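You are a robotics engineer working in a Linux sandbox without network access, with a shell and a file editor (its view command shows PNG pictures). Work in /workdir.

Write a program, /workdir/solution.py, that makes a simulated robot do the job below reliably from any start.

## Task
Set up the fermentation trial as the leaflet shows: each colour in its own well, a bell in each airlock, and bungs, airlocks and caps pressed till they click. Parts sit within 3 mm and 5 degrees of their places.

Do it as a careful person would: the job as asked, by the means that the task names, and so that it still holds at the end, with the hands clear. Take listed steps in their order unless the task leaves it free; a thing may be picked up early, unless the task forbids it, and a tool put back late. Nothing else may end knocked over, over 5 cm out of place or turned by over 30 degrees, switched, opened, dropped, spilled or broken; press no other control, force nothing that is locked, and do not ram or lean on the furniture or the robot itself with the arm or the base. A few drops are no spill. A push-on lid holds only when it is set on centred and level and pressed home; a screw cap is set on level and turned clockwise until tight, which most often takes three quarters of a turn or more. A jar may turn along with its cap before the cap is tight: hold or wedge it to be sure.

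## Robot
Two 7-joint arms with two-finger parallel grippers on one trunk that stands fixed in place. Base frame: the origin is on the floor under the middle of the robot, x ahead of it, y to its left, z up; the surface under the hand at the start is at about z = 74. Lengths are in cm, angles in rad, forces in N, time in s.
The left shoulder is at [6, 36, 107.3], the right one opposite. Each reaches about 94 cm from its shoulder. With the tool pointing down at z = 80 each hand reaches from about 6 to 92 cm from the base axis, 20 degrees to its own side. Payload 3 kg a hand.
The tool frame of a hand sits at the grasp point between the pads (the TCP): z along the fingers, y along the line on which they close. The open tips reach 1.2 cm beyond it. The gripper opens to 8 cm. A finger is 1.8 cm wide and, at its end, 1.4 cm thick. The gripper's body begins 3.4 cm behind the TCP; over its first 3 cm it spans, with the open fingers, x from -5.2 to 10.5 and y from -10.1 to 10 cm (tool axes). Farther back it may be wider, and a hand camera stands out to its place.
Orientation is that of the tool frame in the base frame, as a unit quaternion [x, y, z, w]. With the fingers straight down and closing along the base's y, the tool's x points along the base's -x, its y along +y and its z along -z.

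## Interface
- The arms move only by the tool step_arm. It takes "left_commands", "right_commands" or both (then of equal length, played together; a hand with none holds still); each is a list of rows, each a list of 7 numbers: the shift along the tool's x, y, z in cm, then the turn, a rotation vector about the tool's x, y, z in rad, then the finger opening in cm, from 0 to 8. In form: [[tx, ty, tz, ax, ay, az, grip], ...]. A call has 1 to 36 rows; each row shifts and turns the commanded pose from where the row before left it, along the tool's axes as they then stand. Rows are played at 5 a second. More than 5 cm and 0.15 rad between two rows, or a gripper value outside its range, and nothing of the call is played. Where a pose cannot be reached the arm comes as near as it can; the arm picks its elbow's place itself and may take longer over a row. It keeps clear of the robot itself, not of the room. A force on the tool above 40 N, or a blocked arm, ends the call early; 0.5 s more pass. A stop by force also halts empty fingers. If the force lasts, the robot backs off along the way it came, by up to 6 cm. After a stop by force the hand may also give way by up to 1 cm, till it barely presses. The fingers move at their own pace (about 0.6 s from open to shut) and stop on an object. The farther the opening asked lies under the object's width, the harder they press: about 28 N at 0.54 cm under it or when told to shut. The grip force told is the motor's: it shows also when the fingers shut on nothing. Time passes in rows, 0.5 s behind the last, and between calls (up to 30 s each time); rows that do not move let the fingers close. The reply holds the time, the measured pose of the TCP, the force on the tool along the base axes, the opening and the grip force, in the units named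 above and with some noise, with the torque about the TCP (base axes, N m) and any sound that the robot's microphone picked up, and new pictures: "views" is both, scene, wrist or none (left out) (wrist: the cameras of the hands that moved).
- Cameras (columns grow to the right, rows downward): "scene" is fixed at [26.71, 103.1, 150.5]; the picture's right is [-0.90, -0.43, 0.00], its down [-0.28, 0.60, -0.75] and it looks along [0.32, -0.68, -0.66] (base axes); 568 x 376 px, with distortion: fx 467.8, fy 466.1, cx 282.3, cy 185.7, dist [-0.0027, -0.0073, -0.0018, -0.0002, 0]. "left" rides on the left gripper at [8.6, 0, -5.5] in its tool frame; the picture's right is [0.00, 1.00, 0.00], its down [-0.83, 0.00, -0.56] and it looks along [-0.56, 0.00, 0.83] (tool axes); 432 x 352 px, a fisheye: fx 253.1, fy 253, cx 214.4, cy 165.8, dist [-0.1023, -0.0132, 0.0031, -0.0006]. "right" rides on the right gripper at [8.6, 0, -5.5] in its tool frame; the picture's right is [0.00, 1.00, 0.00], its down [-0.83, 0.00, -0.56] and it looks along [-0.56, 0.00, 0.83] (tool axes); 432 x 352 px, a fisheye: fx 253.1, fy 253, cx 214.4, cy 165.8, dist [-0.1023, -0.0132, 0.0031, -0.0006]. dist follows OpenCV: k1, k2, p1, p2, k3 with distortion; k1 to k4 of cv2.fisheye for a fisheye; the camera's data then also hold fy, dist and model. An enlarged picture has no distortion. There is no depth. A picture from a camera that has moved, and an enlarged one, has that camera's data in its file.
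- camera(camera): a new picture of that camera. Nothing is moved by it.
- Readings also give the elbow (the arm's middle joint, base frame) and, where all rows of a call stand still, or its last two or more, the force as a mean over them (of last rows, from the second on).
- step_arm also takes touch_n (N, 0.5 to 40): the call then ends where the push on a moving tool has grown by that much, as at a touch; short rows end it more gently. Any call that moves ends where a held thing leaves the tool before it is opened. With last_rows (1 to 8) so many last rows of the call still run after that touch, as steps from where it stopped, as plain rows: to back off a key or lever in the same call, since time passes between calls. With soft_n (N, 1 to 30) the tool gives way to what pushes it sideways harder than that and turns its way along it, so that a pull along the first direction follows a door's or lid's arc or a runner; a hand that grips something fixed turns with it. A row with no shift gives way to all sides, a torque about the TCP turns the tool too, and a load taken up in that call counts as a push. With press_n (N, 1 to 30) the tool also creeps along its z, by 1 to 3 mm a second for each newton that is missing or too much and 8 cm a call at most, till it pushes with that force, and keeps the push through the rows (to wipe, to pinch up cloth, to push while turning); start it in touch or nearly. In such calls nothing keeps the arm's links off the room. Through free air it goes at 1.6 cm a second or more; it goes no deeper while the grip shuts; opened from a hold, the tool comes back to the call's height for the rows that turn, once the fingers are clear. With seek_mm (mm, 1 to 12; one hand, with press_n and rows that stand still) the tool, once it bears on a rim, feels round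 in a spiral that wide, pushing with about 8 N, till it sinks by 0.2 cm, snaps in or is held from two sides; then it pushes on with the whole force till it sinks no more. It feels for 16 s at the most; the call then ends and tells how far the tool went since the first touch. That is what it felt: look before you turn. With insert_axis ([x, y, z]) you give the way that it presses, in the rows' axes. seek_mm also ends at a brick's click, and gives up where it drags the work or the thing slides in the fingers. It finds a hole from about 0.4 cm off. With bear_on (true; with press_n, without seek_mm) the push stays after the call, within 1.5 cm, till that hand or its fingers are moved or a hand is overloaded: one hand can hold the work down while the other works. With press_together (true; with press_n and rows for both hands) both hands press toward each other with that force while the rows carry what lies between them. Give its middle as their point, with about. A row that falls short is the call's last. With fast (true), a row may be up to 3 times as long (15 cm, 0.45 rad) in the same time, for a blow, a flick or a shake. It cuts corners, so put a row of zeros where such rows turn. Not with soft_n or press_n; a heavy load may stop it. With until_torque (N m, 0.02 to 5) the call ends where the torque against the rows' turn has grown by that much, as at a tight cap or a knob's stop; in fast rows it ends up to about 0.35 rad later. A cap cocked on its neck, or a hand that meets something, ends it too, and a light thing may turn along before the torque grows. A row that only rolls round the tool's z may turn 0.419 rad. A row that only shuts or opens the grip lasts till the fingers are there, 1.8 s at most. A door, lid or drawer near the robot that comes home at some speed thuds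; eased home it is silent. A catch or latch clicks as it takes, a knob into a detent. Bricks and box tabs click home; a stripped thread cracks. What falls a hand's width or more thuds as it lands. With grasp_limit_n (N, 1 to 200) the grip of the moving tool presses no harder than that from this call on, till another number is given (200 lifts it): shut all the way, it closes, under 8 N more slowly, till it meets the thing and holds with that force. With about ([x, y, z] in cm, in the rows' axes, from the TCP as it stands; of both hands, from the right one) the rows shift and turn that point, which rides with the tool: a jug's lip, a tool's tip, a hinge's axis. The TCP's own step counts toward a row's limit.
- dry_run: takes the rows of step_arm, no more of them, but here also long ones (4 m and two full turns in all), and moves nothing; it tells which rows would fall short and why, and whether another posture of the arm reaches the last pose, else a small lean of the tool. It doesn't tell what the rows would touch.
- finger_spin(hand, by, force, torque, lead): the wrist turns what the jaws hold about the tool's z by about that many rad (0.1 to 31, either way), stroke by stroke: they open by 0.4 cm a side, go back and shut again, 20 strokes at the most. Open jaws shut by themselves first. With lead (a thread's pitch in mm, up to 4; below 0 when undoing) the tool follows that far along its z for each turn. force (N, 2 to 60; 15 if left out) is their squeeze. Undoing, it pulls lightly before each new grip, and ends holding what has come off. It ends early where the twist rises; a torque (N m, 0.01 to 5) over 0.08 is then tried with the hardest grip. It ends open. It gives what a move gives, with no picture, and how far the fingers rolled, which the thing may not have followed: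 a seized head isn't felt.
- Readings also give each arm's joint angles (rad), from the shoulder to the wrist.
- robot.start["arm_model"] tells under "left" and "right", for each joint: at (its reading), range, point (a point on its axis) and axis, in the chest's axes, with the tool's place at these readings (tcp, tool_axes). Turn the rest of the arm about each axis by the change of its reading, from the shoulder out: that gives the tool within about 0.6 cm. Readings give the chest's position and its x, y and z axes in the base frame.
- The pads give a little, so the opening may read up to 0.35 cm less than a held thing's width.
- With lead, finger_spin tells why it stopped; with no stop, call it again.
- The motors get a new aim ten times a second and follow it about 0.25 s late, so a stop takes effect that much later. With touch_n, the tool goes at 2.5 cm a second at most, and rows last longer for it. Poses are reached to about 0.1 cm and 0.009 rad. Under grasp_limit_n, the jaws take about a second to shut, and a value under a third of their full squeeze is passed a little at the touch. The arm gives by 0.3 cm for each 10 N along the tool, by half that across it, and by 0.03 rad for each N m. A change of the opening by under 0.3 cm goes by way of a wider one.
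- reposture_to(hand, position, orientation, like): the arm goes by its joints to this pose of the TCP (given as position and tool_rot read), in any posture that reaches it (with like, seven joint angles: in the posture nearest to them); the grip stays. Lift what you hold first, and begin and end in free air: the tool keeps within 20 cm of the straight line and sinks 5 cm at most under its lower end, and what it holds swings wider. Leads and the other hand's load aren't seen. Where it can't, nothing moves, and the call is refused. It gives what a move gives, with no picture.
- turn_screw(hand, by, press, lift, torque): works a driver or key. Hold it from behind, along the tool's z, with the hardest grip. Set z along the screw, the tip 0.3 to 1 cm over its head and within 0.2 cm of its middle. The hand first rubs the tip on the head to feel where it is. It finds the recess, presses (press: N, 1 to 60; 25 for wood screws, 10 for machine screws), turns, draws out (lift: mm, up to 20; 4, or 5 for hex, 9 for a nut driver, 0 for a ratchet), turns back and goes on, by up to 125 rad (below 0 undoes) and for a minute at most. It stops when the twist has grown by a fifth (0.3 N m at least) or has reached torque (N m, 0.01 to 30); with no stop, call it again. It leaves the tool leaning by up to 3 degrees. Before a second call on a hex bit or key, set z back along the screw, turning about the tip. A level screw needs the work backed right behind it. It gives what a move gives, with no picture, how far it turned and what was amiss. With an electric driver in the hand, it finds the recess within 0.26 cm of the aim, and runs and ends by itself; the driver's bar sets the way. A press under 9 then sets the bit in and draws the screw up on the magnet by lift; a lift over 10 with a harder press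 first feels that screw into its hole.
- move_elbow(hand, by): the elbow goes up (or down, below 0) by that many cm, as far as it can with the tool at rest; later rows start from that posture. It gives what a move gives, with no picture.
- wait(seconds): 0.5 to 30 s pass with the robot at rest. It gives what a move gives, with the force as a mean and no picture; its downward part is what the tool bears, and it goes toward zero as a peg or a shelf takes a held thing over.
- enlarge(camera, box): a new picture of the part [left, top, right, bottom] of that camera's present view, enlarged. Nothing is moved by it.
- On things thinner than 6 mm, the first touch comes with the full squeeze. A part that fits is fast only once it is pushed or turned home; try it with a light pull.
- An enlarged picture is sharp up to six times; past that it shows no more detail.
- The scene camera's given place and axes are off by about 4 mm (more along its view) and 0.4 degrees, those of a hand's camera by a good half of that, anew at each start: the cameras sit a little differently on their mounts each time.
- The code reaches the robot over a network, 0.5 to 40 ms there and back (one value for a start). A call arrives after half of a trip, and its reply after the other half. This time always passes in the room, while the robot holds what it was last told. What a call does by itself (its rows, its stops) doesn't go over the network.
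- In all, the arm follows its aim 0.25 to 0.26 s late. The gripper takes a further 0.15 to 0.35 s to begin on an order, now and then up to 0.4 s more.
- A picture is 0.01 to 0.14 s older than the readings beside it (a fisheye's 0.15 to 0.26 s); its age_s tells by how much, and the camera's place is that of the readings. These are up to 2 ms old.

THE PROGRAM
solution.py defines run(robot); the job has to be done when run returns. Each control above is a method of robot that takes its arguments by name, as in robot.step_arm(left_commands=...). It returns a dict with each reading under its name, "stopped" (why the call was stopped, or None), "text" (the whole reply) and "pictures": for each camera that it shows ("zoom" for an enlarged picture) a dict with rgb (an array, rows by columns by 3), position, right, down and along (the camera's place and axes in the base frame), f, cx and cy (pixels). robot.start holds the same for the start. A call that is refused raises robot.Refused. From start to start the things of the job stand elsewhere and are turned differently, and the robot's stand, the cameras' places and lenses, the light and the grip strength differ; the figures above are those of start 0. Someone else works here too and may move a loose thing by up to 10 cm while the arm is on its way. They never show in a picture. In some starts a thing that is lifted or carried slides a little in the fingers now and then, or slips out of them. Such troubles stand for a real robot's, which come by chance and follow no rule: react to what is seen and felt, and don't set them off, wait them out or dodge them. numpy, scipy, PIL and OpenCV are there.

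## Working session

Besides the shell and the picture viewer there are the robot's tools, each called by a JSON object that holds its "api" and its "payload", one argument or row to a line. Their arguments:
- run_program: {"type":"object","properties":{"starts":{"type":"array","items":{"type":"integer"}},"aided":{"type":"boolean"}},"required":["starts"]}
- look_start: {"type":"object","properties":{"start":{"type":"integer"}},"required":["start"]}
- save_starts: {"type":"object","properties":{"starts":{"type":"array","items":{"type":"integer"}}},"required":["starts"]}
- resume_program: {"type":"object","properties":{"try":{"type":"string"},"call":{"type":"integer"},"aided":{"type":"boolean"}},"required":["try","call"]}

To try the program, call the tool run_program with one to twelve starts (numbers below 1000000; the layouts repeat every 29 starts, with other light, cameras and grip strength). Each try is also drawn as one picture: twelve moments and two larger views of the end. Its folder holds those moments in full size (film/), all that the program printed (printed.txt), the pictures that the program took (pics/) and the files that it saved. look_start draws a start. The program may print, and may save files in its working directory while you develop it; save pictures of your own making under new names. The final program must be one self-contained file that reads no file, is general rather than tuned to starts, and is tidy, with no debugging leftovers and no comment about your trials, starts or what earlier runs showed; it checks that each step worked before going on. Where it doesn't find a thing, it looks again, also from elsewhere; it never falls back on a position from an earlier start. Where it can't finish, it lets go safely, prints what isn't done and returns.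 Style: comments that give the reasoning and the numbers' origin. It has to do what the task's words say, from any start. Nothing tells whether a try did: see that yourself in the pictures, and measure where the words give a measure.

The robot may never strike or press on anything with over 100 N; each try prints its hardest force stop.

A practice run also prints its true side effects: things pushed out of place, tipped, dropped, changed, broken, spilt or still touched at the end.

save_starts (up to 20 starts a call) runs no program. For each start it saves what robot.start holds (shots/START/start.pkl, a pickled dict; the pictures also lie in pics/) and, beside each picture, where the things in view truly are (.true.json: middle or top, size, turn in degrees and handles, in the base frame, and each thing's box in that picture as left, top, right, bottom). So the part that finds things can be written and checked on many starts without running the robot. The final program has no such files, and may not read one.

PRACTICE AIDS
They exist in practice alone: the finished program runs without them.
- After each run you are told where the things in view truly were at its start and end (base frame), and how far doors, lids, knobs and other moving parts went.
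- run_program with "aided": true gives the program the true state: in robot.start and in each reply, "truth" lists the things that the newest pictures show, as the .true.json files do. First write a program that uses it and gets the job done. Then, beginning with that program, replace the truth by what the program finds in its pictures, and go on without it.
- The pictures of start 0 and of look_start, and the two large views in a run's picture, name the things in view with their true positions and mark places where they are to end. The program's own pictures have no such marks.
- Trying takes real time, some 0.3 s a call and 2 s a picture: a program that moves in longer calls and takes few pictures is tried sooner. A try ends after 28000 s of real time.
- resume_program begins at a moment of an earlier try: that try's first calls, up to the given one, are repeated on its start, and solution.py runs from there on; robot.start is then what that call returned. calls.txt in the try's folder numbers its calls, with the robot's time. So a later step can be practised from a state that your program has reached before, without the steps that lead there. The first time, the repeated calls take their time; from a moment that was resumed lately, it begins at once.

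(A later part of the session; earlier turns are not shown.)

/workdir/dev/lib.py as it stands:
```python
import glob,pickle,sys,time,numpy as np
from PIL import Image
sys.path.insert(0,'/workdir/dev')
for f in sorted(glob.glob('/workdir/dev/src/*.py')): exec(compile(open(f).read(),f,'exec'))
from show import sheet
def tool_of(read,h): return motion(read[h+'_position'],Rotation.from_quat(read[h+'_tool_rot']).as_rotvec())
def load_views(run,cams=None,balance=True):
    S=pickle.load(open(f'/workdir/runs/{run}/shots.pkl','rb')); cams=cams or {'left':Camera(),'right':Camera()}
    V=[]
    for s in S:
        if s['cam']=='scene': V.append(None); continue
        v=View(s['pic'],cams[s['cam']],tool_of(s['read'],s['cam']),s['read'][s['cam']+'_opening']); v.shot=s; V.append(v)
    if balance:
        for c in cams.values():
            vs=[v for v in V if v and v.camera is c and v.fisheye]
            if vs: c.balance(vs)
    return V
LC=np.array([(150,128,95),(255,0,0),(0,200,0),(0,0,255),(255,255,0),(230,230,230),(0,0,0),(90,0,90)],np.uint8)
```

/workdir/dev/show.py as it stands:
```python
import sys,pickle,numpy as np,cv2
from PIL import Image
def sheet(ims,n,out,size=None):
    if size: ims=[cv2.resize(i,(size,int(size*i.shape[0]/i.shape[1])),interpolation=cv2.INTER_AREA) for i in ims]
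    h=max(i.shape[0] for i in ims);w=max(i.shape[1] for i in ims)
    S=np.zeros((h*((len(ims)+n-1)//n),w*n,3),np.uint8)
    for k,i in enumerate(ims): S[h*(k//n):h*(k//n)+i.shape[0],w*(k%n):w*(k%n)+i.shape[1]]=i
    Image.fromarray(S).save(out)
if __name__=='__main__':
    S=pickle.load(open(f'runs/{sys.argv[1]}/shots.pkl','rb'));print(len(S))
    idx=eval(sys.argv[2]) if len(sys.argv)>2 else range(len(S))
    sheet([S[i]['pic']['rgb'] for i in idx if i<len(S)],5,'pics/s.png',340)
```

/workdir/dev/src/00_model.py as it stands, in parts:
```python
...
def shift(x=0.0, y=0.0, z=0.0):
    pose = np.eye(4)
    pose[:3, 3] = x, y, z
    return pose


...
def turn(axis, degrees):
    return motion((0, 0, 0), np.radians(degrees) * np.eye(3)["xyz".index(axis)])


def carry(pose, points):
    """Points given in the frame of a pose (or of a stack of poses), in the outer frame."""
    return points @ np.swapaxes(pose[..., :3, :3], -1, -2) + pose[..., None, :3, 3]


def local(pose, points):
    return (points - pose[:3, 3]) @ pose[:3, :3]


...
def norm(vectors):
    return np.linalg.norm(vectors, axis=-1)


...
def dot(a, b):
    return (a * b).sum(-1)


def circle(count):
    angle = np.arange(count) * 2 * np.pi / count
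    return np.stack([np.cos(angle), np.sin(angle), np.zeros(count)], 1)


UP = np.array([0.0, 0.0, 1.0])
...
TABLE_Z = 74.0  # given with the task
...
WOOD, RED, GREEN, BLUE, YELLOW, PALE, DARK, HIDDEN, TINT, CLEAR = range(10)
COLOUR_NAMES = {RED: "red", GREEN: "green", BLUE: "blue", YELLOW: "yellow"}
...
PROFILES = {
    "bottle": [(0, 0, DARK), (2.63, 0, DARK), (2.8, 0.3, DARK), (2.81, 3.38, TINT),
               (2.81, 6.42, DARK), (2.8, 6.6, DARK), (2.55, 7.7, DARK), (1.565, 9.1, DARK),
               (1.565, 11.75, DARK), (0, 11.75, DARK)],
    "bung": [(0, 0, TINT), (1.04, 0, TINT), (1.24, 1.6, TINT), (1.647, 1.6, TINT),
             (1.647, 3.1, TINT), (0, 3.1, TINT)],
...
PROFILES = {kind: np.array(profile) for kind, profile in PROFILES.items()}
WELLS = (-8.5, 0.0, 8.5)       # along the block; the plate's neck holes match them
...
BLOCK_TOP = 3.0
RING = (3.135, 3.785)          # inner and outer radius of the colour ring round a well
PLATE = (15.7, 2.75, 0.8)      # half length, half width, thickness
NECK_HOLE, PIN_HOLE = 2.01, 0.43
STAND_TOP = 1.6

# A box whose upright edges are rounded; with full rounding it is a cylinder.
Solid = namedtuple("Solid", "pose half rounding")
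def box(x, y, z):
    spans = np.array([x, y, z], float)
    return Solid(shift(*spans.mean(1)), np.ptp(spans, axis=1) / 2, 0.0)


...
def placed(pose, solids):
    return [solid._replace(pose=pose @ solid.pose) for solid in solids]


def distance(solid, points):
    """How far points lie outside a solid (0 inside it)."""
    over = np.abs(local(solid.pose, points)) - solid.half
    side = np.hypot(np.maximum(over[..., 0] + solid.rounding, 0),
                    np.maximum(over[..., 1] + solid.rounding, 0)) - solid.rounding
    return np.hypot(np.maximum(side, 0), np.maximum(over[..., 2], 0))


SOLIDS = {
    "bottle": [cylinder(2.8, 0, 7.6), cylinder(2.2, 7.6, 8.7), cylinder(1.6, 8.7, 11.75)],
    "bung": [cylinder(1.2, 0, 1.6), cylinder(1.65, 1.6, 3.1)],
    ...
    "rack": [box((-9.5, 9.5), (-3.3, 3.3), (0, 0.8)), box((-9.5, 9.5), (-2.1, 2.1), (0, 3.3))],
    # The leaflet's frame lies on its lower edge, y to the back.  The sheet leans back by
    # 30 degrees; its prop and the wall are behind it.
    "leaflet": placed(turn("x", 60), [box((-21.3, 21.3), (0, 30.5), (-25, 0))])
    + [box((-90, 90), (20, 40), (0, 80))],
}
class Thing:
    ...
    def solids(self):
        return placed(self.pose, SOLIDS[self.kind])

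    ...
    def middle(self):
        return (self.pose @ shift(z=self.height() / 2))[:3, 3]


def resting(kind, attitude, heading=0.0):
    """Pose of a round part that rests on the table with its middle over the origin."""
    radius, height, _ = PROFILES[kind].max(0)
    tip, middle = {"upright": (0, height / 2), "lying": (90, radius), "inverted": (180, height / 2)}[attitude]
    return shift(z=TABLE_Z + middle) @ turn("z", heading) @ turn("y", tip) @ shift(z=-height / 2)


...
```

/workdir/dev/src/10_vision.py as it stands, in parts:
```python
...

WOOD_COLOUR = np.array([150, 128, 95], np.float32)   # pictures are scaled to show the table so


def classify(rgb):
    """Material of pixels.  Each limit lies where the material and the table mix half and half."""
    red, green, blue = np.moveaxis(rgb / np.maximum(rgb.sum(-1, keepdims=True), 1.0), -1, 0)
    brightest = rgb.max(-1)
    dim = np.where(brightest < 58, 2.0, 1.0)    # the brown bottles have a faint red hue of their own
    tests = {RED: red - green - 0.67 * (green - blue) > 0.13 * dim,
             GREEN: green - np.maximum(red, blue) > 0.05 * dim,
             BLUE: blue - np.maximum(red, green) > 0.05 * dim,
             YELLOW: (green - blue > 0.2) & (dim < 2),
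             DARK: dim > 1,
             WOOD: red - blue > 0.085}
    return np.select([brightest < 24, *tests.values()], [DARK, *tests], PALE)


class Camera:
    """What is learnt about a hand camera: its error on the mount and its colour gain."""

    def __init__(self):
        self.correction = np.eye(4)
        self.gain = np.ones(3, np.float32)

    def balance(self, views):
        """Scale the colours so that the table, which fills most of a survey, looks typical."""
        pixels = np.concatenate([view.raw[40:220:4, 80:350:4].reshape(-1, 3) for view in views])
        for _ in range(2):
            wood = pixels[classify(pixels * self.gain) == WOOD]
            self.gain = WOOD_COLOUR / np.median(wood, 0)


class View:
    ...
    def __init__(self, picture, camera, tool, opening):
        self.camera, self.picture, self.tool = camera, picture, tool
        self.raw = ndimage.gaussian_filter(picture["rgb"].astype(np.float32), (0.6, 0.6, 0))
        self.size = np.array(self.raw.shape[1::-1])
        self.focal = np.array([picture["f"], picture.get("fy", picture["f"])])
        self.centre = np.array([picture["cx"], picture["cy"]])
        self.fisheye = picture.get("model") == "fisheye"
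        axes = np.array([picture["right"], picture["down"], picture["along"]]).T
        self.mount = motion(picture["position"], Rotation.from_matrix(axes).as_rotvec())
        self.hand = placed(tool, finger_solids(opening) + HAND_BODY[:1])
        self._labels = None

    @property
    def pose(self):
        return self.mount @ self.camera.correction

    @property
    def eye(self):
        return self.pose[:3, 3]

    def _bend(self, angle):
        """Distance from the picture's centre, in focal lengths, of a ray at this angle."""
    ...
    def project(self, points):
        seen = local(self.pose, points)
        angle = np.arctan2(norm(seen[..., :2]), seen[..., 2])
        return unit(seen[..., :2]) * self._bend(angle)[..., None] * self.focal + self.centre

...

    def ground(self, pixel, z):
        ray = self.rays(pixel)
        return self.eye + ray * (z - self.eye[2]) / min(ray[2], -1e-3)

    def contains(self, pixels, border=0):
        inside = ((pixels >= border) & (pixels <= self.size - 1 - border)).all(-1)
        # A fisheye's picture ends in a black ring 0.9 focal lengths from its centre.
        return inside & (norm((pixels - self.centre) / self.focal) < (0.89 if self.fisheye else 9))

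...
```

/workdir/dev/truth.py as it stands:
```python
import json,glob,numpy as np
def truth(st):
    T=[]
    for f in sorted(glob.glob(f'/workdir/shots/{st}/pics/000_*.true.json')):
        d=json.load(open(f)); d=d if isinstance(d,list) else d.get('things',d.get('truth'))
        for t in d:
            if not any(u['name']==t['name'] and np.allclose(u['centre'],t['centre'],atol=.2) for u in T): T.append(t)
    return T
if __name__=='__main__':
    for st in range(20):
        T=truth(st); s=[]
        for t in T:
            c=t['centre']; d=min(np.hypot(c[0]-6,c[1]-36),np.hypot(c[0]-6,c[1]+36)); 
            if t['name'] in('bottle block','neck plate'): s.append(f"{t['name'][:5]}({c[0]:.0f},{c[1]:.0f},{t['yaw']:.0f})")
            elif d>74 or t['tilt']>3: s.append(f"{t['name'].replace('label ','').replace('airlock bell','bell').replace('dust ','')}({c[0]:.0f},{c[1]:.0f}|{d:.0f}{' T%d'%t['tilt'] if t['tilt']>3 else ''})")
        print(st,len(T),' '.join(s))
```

View /workdir/pics/s.png

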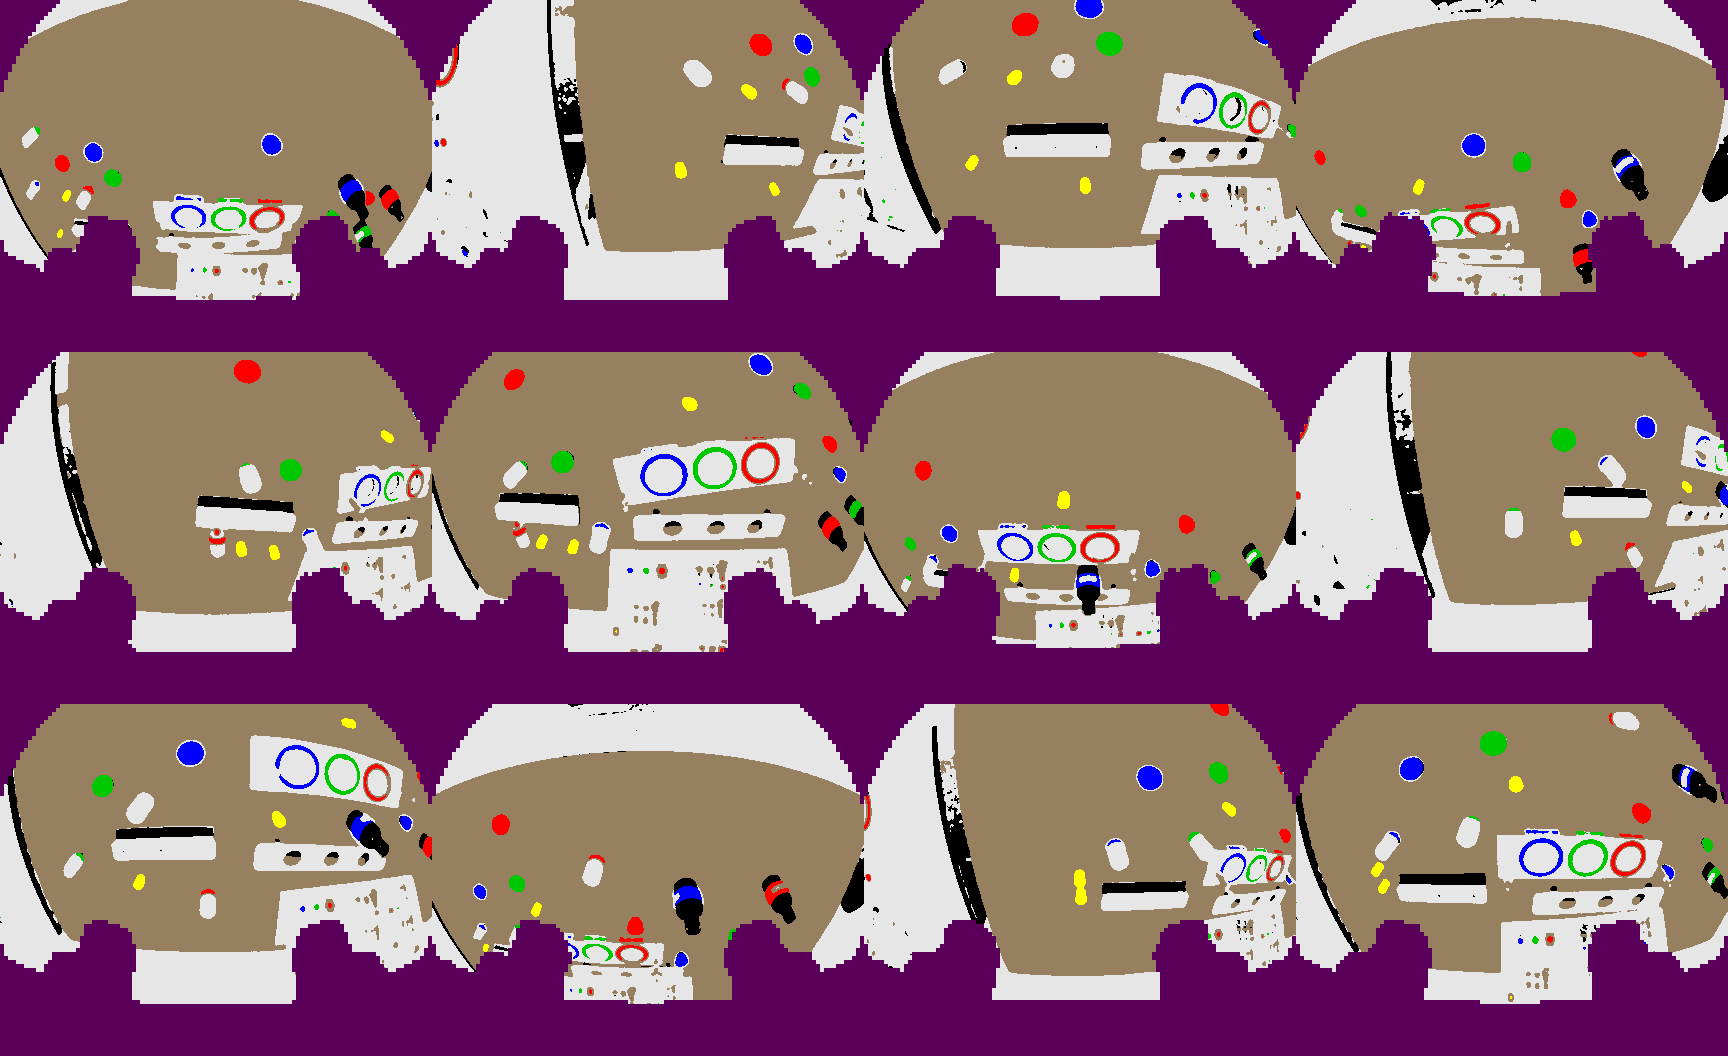

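```bash
cd /workdir/dev; python - <<'E'
s=open('src/00_model.py').read()
s=s.replace('''SOLIDS = {
    "bottle"''','''def blocked(solids, eye, rays, margin, reach=np.inf):
    """Which rays from the eye pass within margin of a solid before they have gone reach."""
    hit = np.zeros(rays.shape[:-1], bool)
    for solid in solids:
        origin, along = local(solid.pose, eye), rays @ solid.pose[:3, :3] + 1e-9
        first, second = ((side * (solid.half + margin) - origin) / along for side in (-1, 1))
        enter = np.maximum(np.minimum(first, second).max(-1), 0)
        leave = np.minimum(np.maximum(first, second).min(-1), reach)
        crossing = (leave > enter) & ~hit
        steps = np.linspace(enter[crossing], leave[crossing], 9, axis=-1)[..., None]
        hit[crossing] = distance(solid, eye + rays[crossing][:, None] * steps).min(-1) <= margin
    return hit


SOLIDS = {
    "bottle"''')
s=s.replace('''    "leaflet": placed(turn("x", 60), [box((-21.3, 21.3), (0, 30.5), (-25, 0))])
''','''    "leaflet": placed(SHEET, [box((-21.3, 21.3), (0, 30.5), (-25, 0))])
''').replace('STAND_TOP = 1.6\n','STAND_TOP = 1.6\nSHEET = turn("x", 60)          # the leaflet leans back by 30 degrees\n').replace('''y to the back.  The sheet leans back by
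    # 30 degrees; its prop and the wall are behind it.''','y to the back; behind it are its prop and the wall.')
open('src/00_model.py','w').write(s)
s=open('src/10_vision.py').read()
a=s.index('WOOD_COLOUR ='); b=s.index('class Camera')
s=s[:a]+'''WOOD_COLOUR = np.array([150, 128, 95], np.float32)   # pictures are scaled to show the table so


def hues(rgb):
    """How strongly pixels show each colour; 1 is where it mixes half and half with the table."""
    red, green, blue = np.moveaxis(rgb / np.maximum(rgb.sum(-1, keepdims=True), 1.0), -1, 0)
    return {RED: (red - green - 0.67 * (green - blue)) / 0.13,
            GREEN: (green - np.maximum(red, blue)) / 0.05,
            BLUE: (blue - np.maximum(red, green)) / 0.05,
            YELLOW: (np.minimum(red, green) - blue - 0.09) / 0.11,
            WOOD: (red - blue) / 0.085}


def classify(rgb):
    hue, brightest = hues(rgb), rgb.max(-1)
    dim = brightest < 58
    # Dim pixels need twice the hue: the brown bottles have a faint one of their own.
    tests = {colour: (hue[colour] > 1 + dim) & (brightest > 24) for colour in COLOUR_NAMES}
    tests.update({DARK: dim, WOOD: hue[WOOD] > 1})
    return np.select(list(tests.values()), list(tests), PALE).astype(np.uint8)


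'''+s[b:]
a=s.index('    @property\n    def labels(self)')
s=s[:a]+'''    def labels(self, known=(), table=None):
        """The material in each pixel; HIDDEN where the hand, known things or the floor show."""
        coarse = np.stack(np.meshgrid(*(np.arange(1, n, 3.0) for n in self.size)), -1)
        rays = self.rays(coarse)
        hidden = ~self.contains(coarse) | blocked(self.hand, self.eye, rays, 0.4)
        hidden |= blocked([solid for thing in known for solid in thing.solids()], self.eye, rays, 0.6)
        if table is not None:
            hidden |= table.inside(self.ground(coarse, TABLE_Z)) < 1.0
        hidden = cv2.resize(hidden.astype(np.uint8), tuple(self.size), interpolation=cv2.INTER_NEAREST)
        return np.where(hidden, np.uint8(HIDDEN), classify(self.raw * self.camera.gain))
'''
s=s.replace('''    def ground(self, pixel, z):
        ray = self.rays(pixel)
        return self.eye + ray * (z - self.eye[2]) / min(ray[2], -1e-3)
''','''    def ground(self, pixels, z):
        rays = self.rays(pixels)
        return self.eye + rays * (z - self.eye[2]) / np.minimum(rays[..., 2:], -1e-3)

    def scale(self, point):
        """Pixels per cm at a point."""
        return self.focal[0] / norm(point - self.eye)
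''').replace("        self._labels = None\n","")
open('src/10_vision.py','w').write(s)
E
cat > src/20_find.py <<'E'


# ---------------------------------------------------------------- finding things

MAP_STEP = 0.5
MAP_X, MAP_Y = np.arange(15, 120, MAP_STEP), np.arange(-85, 105, MAP_STEP)   # all that the arms reach
MAP = np.stack(np.meshgrid(MAP_X, MAP_Y, 0.0, indexing="ij"), -1)[:, :, 0]


def overhead(views, z, known=(), table=None):
    """Map of the level z: for each material, the share of the views that show it there."""
    votes = np.zeros((HIDDEN + 1,) + MAP.shape[:2], np.float32)
    points = MAP + z * UP
    for view in views:
        pixels = view.project(points).astype(np.float32)
        labels = cv2.remap(view.labels(known, table), pixels, None, cv2.INTER_NEAREST,
                           borderMode=cv2.BORDER_CONSTANT, borderValue=HIDDEN)
        # Near views are sharper and less often blocked.
        votes += (labels == np.arange(HIDDEN + 1)[:, None, None]) * (30 / norm(points - view.eye)) ** 3
    return votes[:HIDDEN] / np.maximum(votes[:HIDDEN].sum(0), 1e-6)


class Table:
    """The table top's outline: the hull of the largest patch of wood."""

    def __init__(self, views):
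        wood = ndimage.binary_opening(overhead(views, TABLE_Z)[WOOD] > 0.6, iterations=2)
        patches, _ = ndimage.label(wood)
        cells = np.argwhere(patches == np.bincount(patches[wood]).argmax())
        hull = cv2.fillConvexPoly(np.zeros(wood.shape, np.uint8), cv2.convexHull(cells[:, ::-1].astype(np.int32)), 1)
        self.depth = ndimage.distance_transform_edt(np.pad(hull, 1))[1:-1, 1:-1] * MAP_STEP

    def inside(self, points):
        """How far points lie within the table's edge (0 beyond it)."""
        cells = (points[..., :2] - MAP[0, 0, :2]) / MAP_STEP
        return ndimage.map_coordinates(self.depth, np.moveaxis(cells, -1, 0), order=1)


def best_match(pattern, headings):
    """Best place and heading on the maps for a pattern.

    pattern(x, y) lists (map, region, weight); the score adds up the regions' weighted means.
    """
    span = np.arange(-26, 26.1, MAP_STEP)
    grid = np.stack(np.meshgrid(span, span, 0.0, indexing="ij"), -1)[:, :, 0]
    best = (-np.inf, None)
    for heading in headings:
        x, y, _ = np.moveaxis(local(turn("z", heading), grid), -1, 0)
        score = sum(cv2.filter2D(layer, -1, (region * weight / region.sum()).astype(np.float32),
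                                 borderType=cv2.BORDER_CONSTANT) for layer, region, weight in pattern(x, y))
        if score.max() > best[0]:
            cell = np.unravel_index(score.argmax(), score.shape)
            best = (score.max(), shift(*MAP[cell][:2], TABLE_Z) @ turn("z", heading))
    return best


def within(x, y, half_length, half_width):
    return (np.abs(x) < half_length) & (np.abs(y) < half_width)


def from_wells(x, y):
    return np.min([np.hypot(x - well, y) for well in WELLS], 0)


def find_block(views, table):
    """The block, by its three rings, with their colours in the order of WELLS; or None."""
    shares = overhead(views, TABLE_Z + BLOCK_TOP, table=table)
    tinted = shares[[RED, GREEN, BLUE]].sum(0)

    def pattern(x, y):
        ring = np.abs(from_wells(x, y) - np.mean(RING)) < 0.35
        return [(tinted, ring, 0.6), (shares[PALE], within(x, y, 16, 4.4) & ~ring, 0.4)]

    score, pose = best_match(pattern, range(0, 180, 3))
    if score < 0.45:    # plain pale ground scores 0.4
        return None
    x, y, _ = np.moveaxis(local(pose, MAP), -1, 0)
    rings = [np.abs(np.hypot(x - well, y) - np.mean(RING)) < 0.5 for well in WELLS]
    block = Thing("block", pose=pose)
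    block.rings = max(itertools.permutations((RED, GREEN, BLUE)),
                      key=lambda order: sum(shares[colour][ring].sum() for colour, ring in zip(order, rings)))
    return block


def find_plate(views, known, table):
    """The plate, a pale strip with three holes, on its stand or on the table; or None."""
    matches = []
    for lift in (STAND_TOP, 0.0):
        pale = overhead(views, TABLE_Z + lift + PLATE[2], known, table)[PALE]

        def pattern(x, y):
            strip, hole = within(x, y, *PLATE[:2]), from_wells(x, y)
            return [(pale, strip & (hole > NECK_HOLE), 1.0), (pale, hole < 1.4, -0.5),
                    (pale, within(x, y, 17.5, 4.3) & ~within(x, y, 16.2, 3.3), -0.5)]

        score, pose = best_match(pattern, range(0, 180, 3))
        matches.append((score, Thing("plate", pose=shift(z=lift) @ pose)))
    score, plate = max(matches, key=lambda match: match[0])
    return plate if score > 0.5 else None


def find_leaflet(views, known, table):
    """The leaflet, by its lower edge: paper behind it and wood before it; or None."""
    shares = overhead(views, TABLE_Z, known, table)

    def pattern(x, y):
        return [(shares[PALE], within(x, y - 3, 21, 3), 1.0), (shares[PALE], within(x, y + 1.2, 21, 1), -0.5),
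                (shares[WOOD], within(np.abs(x) - 23.5, y - 1, 2, 2), 0.3)]

    score, pose = best_match(pattern, range(-135, -44, 3))    # it faces the robot
    return Thing("leaflet", pose=pose) if score > 0.6 else None


def find_rack(views, known, table):
    """The airlock rack, a pale bar that only has to be kept clear of; or None."""
    pale = overhead(views, TABLE_Z + 3.3, known, table)[PALE]
    score, pose = best_match(lambda x, y: [(pale, within(x, y, 9.5, 2), 1.0)], range(0, 180, 3))
    return Thing("rack", pose=pose) if score > 0.7 else None


def paint(part, view):
    """The part as the view would show it: a patch of materials, and its top left pixel."""
    profile = PROFILES[part.kind]
    rings = profile[:, :1, None] * circle(16) + profile[:, 1:2, None] * UP
    pixels = view.project(carry(part.pose, rings))
    border = int(0.9 * view.scale(part.middle())) + 3
    corner = np.floor(pixels.min((0, 1))).astype(int) - border
    patch = np.zeros(np.ceil(pixels.max((0, 1)) - corner).astype(int)[::-1] + border, np.uint8)
    levels = (profile[:-1, 1] + profile[1:, 1]) / 2
    for face in np.argsort(-np.abs(levels - local(part.pose, view.eye)[2])):    # the far faces first
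        material = {TINT: part.colour, CLEAR: PALE}.get(profile[face, 2], DARK)
        hull = cv2.convexHull(np.rint((pixels[face:face + 2].reshape(-1, 2) - corner) * 16).astype(np.int32))
        cv2.fillConvexPoly(patch, hull, int(material), shift=4)
    return patch, corner


def crop(labels, corner, shape):
    rows, columns = (np.arange(n) + start for n, start in zip(shape, corner[::-1]))
    outside = ((rows < 0) | (rows >= labels.shape[0]))[:, None] | (columns < 0) | (columns >= labels.shape[1])
    return np.where(outside, HIDDEN, labels.take(rows, 0, mode="clip").take(columns, 1, mode="clip"))


def likeness(part, view, labels):
    """Overlap (0 to 1) of the painted part with the picture, the view's weight, and what it shows there."""
    if not view.contains(view.project(part.middle())):
        return 0.0, 0.0, np.zeros(HIDDEN + 1)
    patch, corner = paint(part, view)
    seen = crop(labels, corner, patch.shape)
    something = (seen != WOOD) & (seen != HIDDEN)
    body = (patch != WOOD) & (seen != HIDDEN)
    halo = (cv2.distanceTransform(np.uint8(patch == WOOD), cv2.DIST_L2, 3) < 0.8 * view.scale(part.middle()))
    # Another material than expected counts a little: blur, glints and labels cause that.
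    hits = (body & (seen == patch)).sum() * 0.7 + (body & something).sum() * 0.3
    overlap = hits / max((body | (halo & something)).sum(), 1)
    weight = (body.sum() / (patch != WOOD).sum()) ** 2 * view.scale(part.middle()) ** 2
    return overlap, weight, np.bincount(seen[halo], minlength=HIDDEN + 1)


def rate(part, sights):
    overlaps, weights, counts = zip(*(likeness(part, *sight) for sight in sights))
    # The constant, a third of a full view's weight, holds back guesses from mere glimpses.
    return np.dot(overlaps, weights) / (sum(weights) + 10), sum(counts)


def patches(view, labels):
    """(centre pixel, area in square cm, count of each material) of all that is not table."""
    something = ndimage.binary_opening((labels != WOOD) & (labels != HIDDEN), iterations=2)
    marks, _ = ndimage.label(something)
    for number, window in enumerate(ndimage.find_objects(marks), 1):
        mask = marks[window] == number
        centre = (np.argwhere(mask).mean(0) + [span.start for span in window])[::-1]
        area = mask.sum() / view.scale(view.ground(centre, TABLE_Z + 2)) ** 2
        if area > 2.0:    # half of a bell seen from above
            yield centre, area, np.bincount(labels[window][mask], minlength=HIDDEN + 1)


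def attitudes(kind):
    yield resting(kind, "upright")
    if kind in ("bung", "airlock"):     # a cap or a bell has the same outline either way up
        yield resting(kind, "inverted")
    if kind != "cap":
        yield from (resting(kind, "lying", heading) for heading in range(0, 360, 30))


def guesses(view, labels):
    """For each patch in one view, the best fitting pose of each kind of part that it may be."""
    for centre, area, counts in patches(view, labels):
        colour = max(COLOUR_NAMES, key=lambda colour: counts[colour])
        main = counts.argmax()
        if main == YELLOW:
            kinds = ["bell"]
        elif main == PALE:
            kinds = ["airlock"]
        else:
            kinds = ["bottle"] if area > 24 else ["bung", "cap"] if main != DARK else []
        for kind in kinds:
            options = []
            for rest in attitudes(kind):
                part = Thing(kind, colour, rest)
                z = part.middle()[2]
                part.pose = shift(*view.ground(centre, z)[:2]) @ rest
                patch, corner = paint(part, view)
                painted = np.argwhere(patch).mean(0)[::-1] + corner
                part.pose = shift(*(view.ground(centre, z) - view.ground(painted, z))) @ part.pose
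                options.append((likeness(part, view, labels)[0], part))
            # One view often cannot tell standing from lying, so upright is always kept too.
            best = max(options, key=lambda option: option[0])
            yield from (part for overlap, part in {id(o): o for o in (options[0], best)}.values() if overlap > 0.4)


def find_parts(views, known, table):
    """All round parts on the table, the surest first."""
    sights = [(view, view.labels(known, table)) for view in views]
    rated = []
    for part in (part for sight in sights for part in guesses(*sight)):
        score, counts = rate(part, sights)
        if part.kind != "bell":     # an airlock's thin band shows its colour in few of the views
            part.colour = max((RED, GREEN, BLUE), key=lambda colour: counts[colour])
        rated.append((score + 0.03 * part.pose[2, 2], part))    # in doubt it stands upright
    found = []
    for score, part in sorted(rated, key=lambda entry: -entry[0]):
        if score > 0.42 and all(distance(solid, part.middle()) > 0.7 for other in found for solid in other.solids()):
            part.score = score
            found.append(part)
    return found
E
cat > t2.py <<'E'
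from lib import *
from truth import truth
for st in map(int,sys.argv[1:]):
    V=load_views(f'011_start{st}'); t=time.time(); T=truth(st)
    table=Table(V); block=find_block(V,table); plate=find_plate(V,[block],table)
    stand=Thing('stand',pose=shift(z=-1.6)@plate.pose)
    leaf=find_leaflet(V,[block,plate],table); rack=find_rack(V,[block,plate,leaf],table); t1=time.time()-t
    for th in (block,plate,leaf,rack): print(th,th.pose[:3,3].round(1),round(np.degrees(np.arctan2(th.pose[1,0],th.pose[0,0]))),end='; ')
    print(block.rings,[(u['centre'],u['yaw']) for u in T[:2]])
    F=find_parts(V,[block,plate,stand,leaf,rack],table)
    out=[]
    for p in F:
        u=min(T,key=lambda u:norm(np.array(u['centre'])-p.middle())); e=norm(np.array(u['centre'])-p.middle())
        ok=(p.kind in u['name']) and (p.kind=='bell' or COLOUR_NAMES[p.colour] in u['name'])
        out.append(f"{p}{'' if p.pose[2,2]>.9 else ' L' if p.pose[2,2]>-.5 else ' INV'} {p.score:.2f} "+(f'e{e:.1f}' if ok else f'?{p.middle().round()}'))
    print(st,len(F),f'{t1:.1f} {time.time()-t-t1:.1f}s',' | '.join(out))
E
python t2.py 2 5 9 10 12 13 14 17
```

```text
block [60.   6.5 74. ] 81; plate [89.   6.  75.6] 87; leaflet [95.5  5.5 74. ] -93; rack [ 85.  -26.5  74. ] 90; (1, 2, 3) [([59.9, 6.5, 79.9], 82.0), ([89.2, 6.0, 76.0], -90.0)]
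2 15 6.9 2.6s red bung 0.78 e0.4 | red cap 0.76 e0.2 | green bottle 0.72 e0.1 | green bung 0.71 e0.3 | blue bung 0.71 e0.1 | yellow bell 0.69 e0.1 | green cap 0.69 e0.4 | yellow bell 0.68 e0.2 | blue bottle 0.68 e0.0 | red bottle 0.67 e0.2 | green airlock 0.67 e0.4 | blue airlock 0.66 e0.5 | blue cap 0.64 ?[ 88. -40.  75.] | red airlock 0.64 e0.2 | yellow bell 0.57 e0.5
block [67.5 21.  74. ] 87; plate [77.5 19.  75.6] 93; leaflet [85.5 29.  74. ] -93; rack [ 75.5 -12.   74. ] 90; (3, 2, 1) [([67.8, 21.2, 79.9], -93.0), ([78.2, 19.2, 76.0], -87.0)]
5 15 6.9 2.5s red cap 0.80 e0.1 | green cap 0.77 e0.2 | blue cap 0.75 ?[52. -7. 75.] | blue bung 0.69 e0.6 | red bung 0.67 e0.3 | green bung 0.66 e0.5 | red bottle 0.66 e0.6 | green airlock 0.65 e0.1 | red airlock 0.64 e0.3 | blue airlock 0.64 e0.4 | green bottle 0.64 e0.8 | yellow bell 0.63 e0.2 | yellow bell 0.63 e0.3 | blue bottle 0.62 e0.8 | yellow bell 0.61 e0.1
block [70.5  3.  74. ] 99; plate [83.   5.  75.6] 90; leaflet [90.5  5.5 74. ] -93; rack [ 79. -30.  74.] 90; (3, 2, 1) [([70.6, 3.5, 79.9], -80.0), ([83.1, 5.7, 76.0], -90.0)]
9 15 6.5 2.5s red cap 0.87 e0.4 | red bung 0.85 e0.2 | green bung 0.79 e0.3 | green cap 0.77 e0.3 | blue cap 0.77 ?[51. 11. 75.] | yellow bell 0.73 e0.3 | blue bung 0.71 e0.4 | green airlock 0.71 e0.3 | green bottle 0.71 e0.4 | red bottle 0.70 e0.4 | blue airlock 0.66 e0.4 | yellow bell 0.66 e0.4 | blue bottle 0.64 e0.6 | yellow bell 0.54 e0.5 | blue cap 0.44 ?[71. 36. 75.]
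block [65.5 14.  74. ] 87; plate [77.5  8.5 75.6] 84; leaflet [86.5 14.  74. ] -93; rack [ 75.5 -22.   74. ] 90; (3, 2, 1) [([65.8, 14.3, 79.9], -92.0), ([77.6, 8.8, 76.0], -94.0)]
10 16 7.3 2.4s red bung 0.85 e0.1 | red cap 0.85 e0.2 | green cap 0.83 e0.2 | green bung 0.79 e0.2 | blue cap 0.76 ?[61. -6. 75.] | yellow bell 0.73 e0.3 | yellow bell 0.73 e0.2 | blue bottle 0.71 e0.4 | blue bung 0.71 e0.1 | yellow bell 0.69 e0.3 | red airlock 0.68 e0.1 | green bottle 0.66 e0.3 | red bottle 0.62 e0.1 | green airlock 0.62 e0.4 | blue airlock 0.46 e1.4 | blue airlock L 0.44 e4.1
block [61.  13.5 74. ] 90; plate [78.  15.  75.6] 90; leaflet [85.5 26.5 74. ] -84; rack [ 75.5 -17.   74. ] 90; (3, 2, 1) [([61.3, 13.6, 79.9], -90.0), ([78.5, 15.0, 76.0], -90.0)]
12 15 6.9 2.4s red bung 0.83 e0.3 | red cap 0.81 e0.2 | green cap 0.78 e0.1 | blue cap 0.74 ?[ 60. -12.  75.] | blue bung 0.72 e0.3 | yellow bell 0.68 e0.4 | red bottle 0.68 e0.4 | blue airlock 0.68 e0.4 | yellow bell 0.68 e0.4 | green airlock 0.65 e0.3 | yellow bell 0.65 e0.5 | green bottle 0.63 e0.6 | green bung 0.62 e0.5 | red airlock 0.61 e0.4 | blue bottle 0.44 e1.9
block [49.5  2.5 74. ] 171; plate [78.  -0.5 75.6] 90; leaflet [83.5 -1.  74. ] -90; rack [ 76. -32.  74.] 90; (3, 2, 1) [([49.7, 2.6, 79.9], -8.0), ([78.5, 0.0, 76.0], -90.0)]
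13 16 7.3 2.4s red bung 0.87 e0.4 | green cap 0.82 e0.3 | red cap 0.82 e0.2 | green bung 0.81 e0.3 | yellow bell 0.77 e0.1 | yellow bell 0.75 e0.3 | red bottle 0.75 e0.4 | blue cap 0.74 ?[ 67. -10.  75.] | blue airlock 0.74 e0.1 | green airlock 0.73 e0.2 | blue bung 0.72 e0.5 | blue bottle 0.72 e0.4 | yellow bell 0.71 e0.2 | red airlock 0.69 e0.2 | green bottle 0.47 e1.9 | blue airlock L 0.45 e3.7
block [65.5 10.5 74. ] 84; plate [77.  11.  75.6] 93; leaflet [84.5  7.  74. ] -93; rack [ 76.  -22.5  74. ] 90; (3, 2, 1) [([65.8, 10.9, 79.9], -98.0), ([77.6, 11.1, 76.0], -88.0)]
14 16 6.8 2.0s red bung 0.84 e0.2 | red cap 0.83 e0.4 | green cap 0.82 e0.6 | yellow bell 0.74 e0.4 | blue cap 0.73 ?[79. -8. 75.] | green bung 0.73 e0.5 | yellow bell 0.73 e0.4 | blue bottle 0.73 e0.4 | yellow bell 0.71 e0.4 | green bottle 0.71 e0.4 | blue bung 0.70 e0.1 | blue airlock 0.70 e0.5 | red airlock 0.70 e0.4 | red bottle 0.69 e0.2 | green airlock 0.45 e1.0 | blue airlock L 0.44 e4.0
block [78.   5.5 74. ] 90; plate [89.  12.  75.6] 90; leaflet [95.5 10.5 74. ] -87; rack [ 86. -22.  74.] 90; (3, 2, 1) [([78.1, 5.8, 79.9], -90.0), ([89.2, 12.1, 76.0], -89.0)]
17 16 7.0 2.5s red cap 0.84 e0.1 | red bung 0.84 e0.1 | green cap 0.83 e0.1 | blue cap 0.76 ?[ 62. -24.  75.] | green bung 0.75 e0.1 | green airlock 0.74 e0.1 | yellow bell 0.73 e0.2 | blue airlock 0.72 e0.1 | red airlock 0.71 e0.3 | green bottle 0.71 e0.1 | blue bottle 0.71 e0.3 | blue bung 0.69 e0.1 | red bottle 0.68 e0.1 | yellow bell 0.64 e0.3 | yellow bell 0.57 e0.4 | blue cap 0.48 ?[84. 27. 75.]
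```

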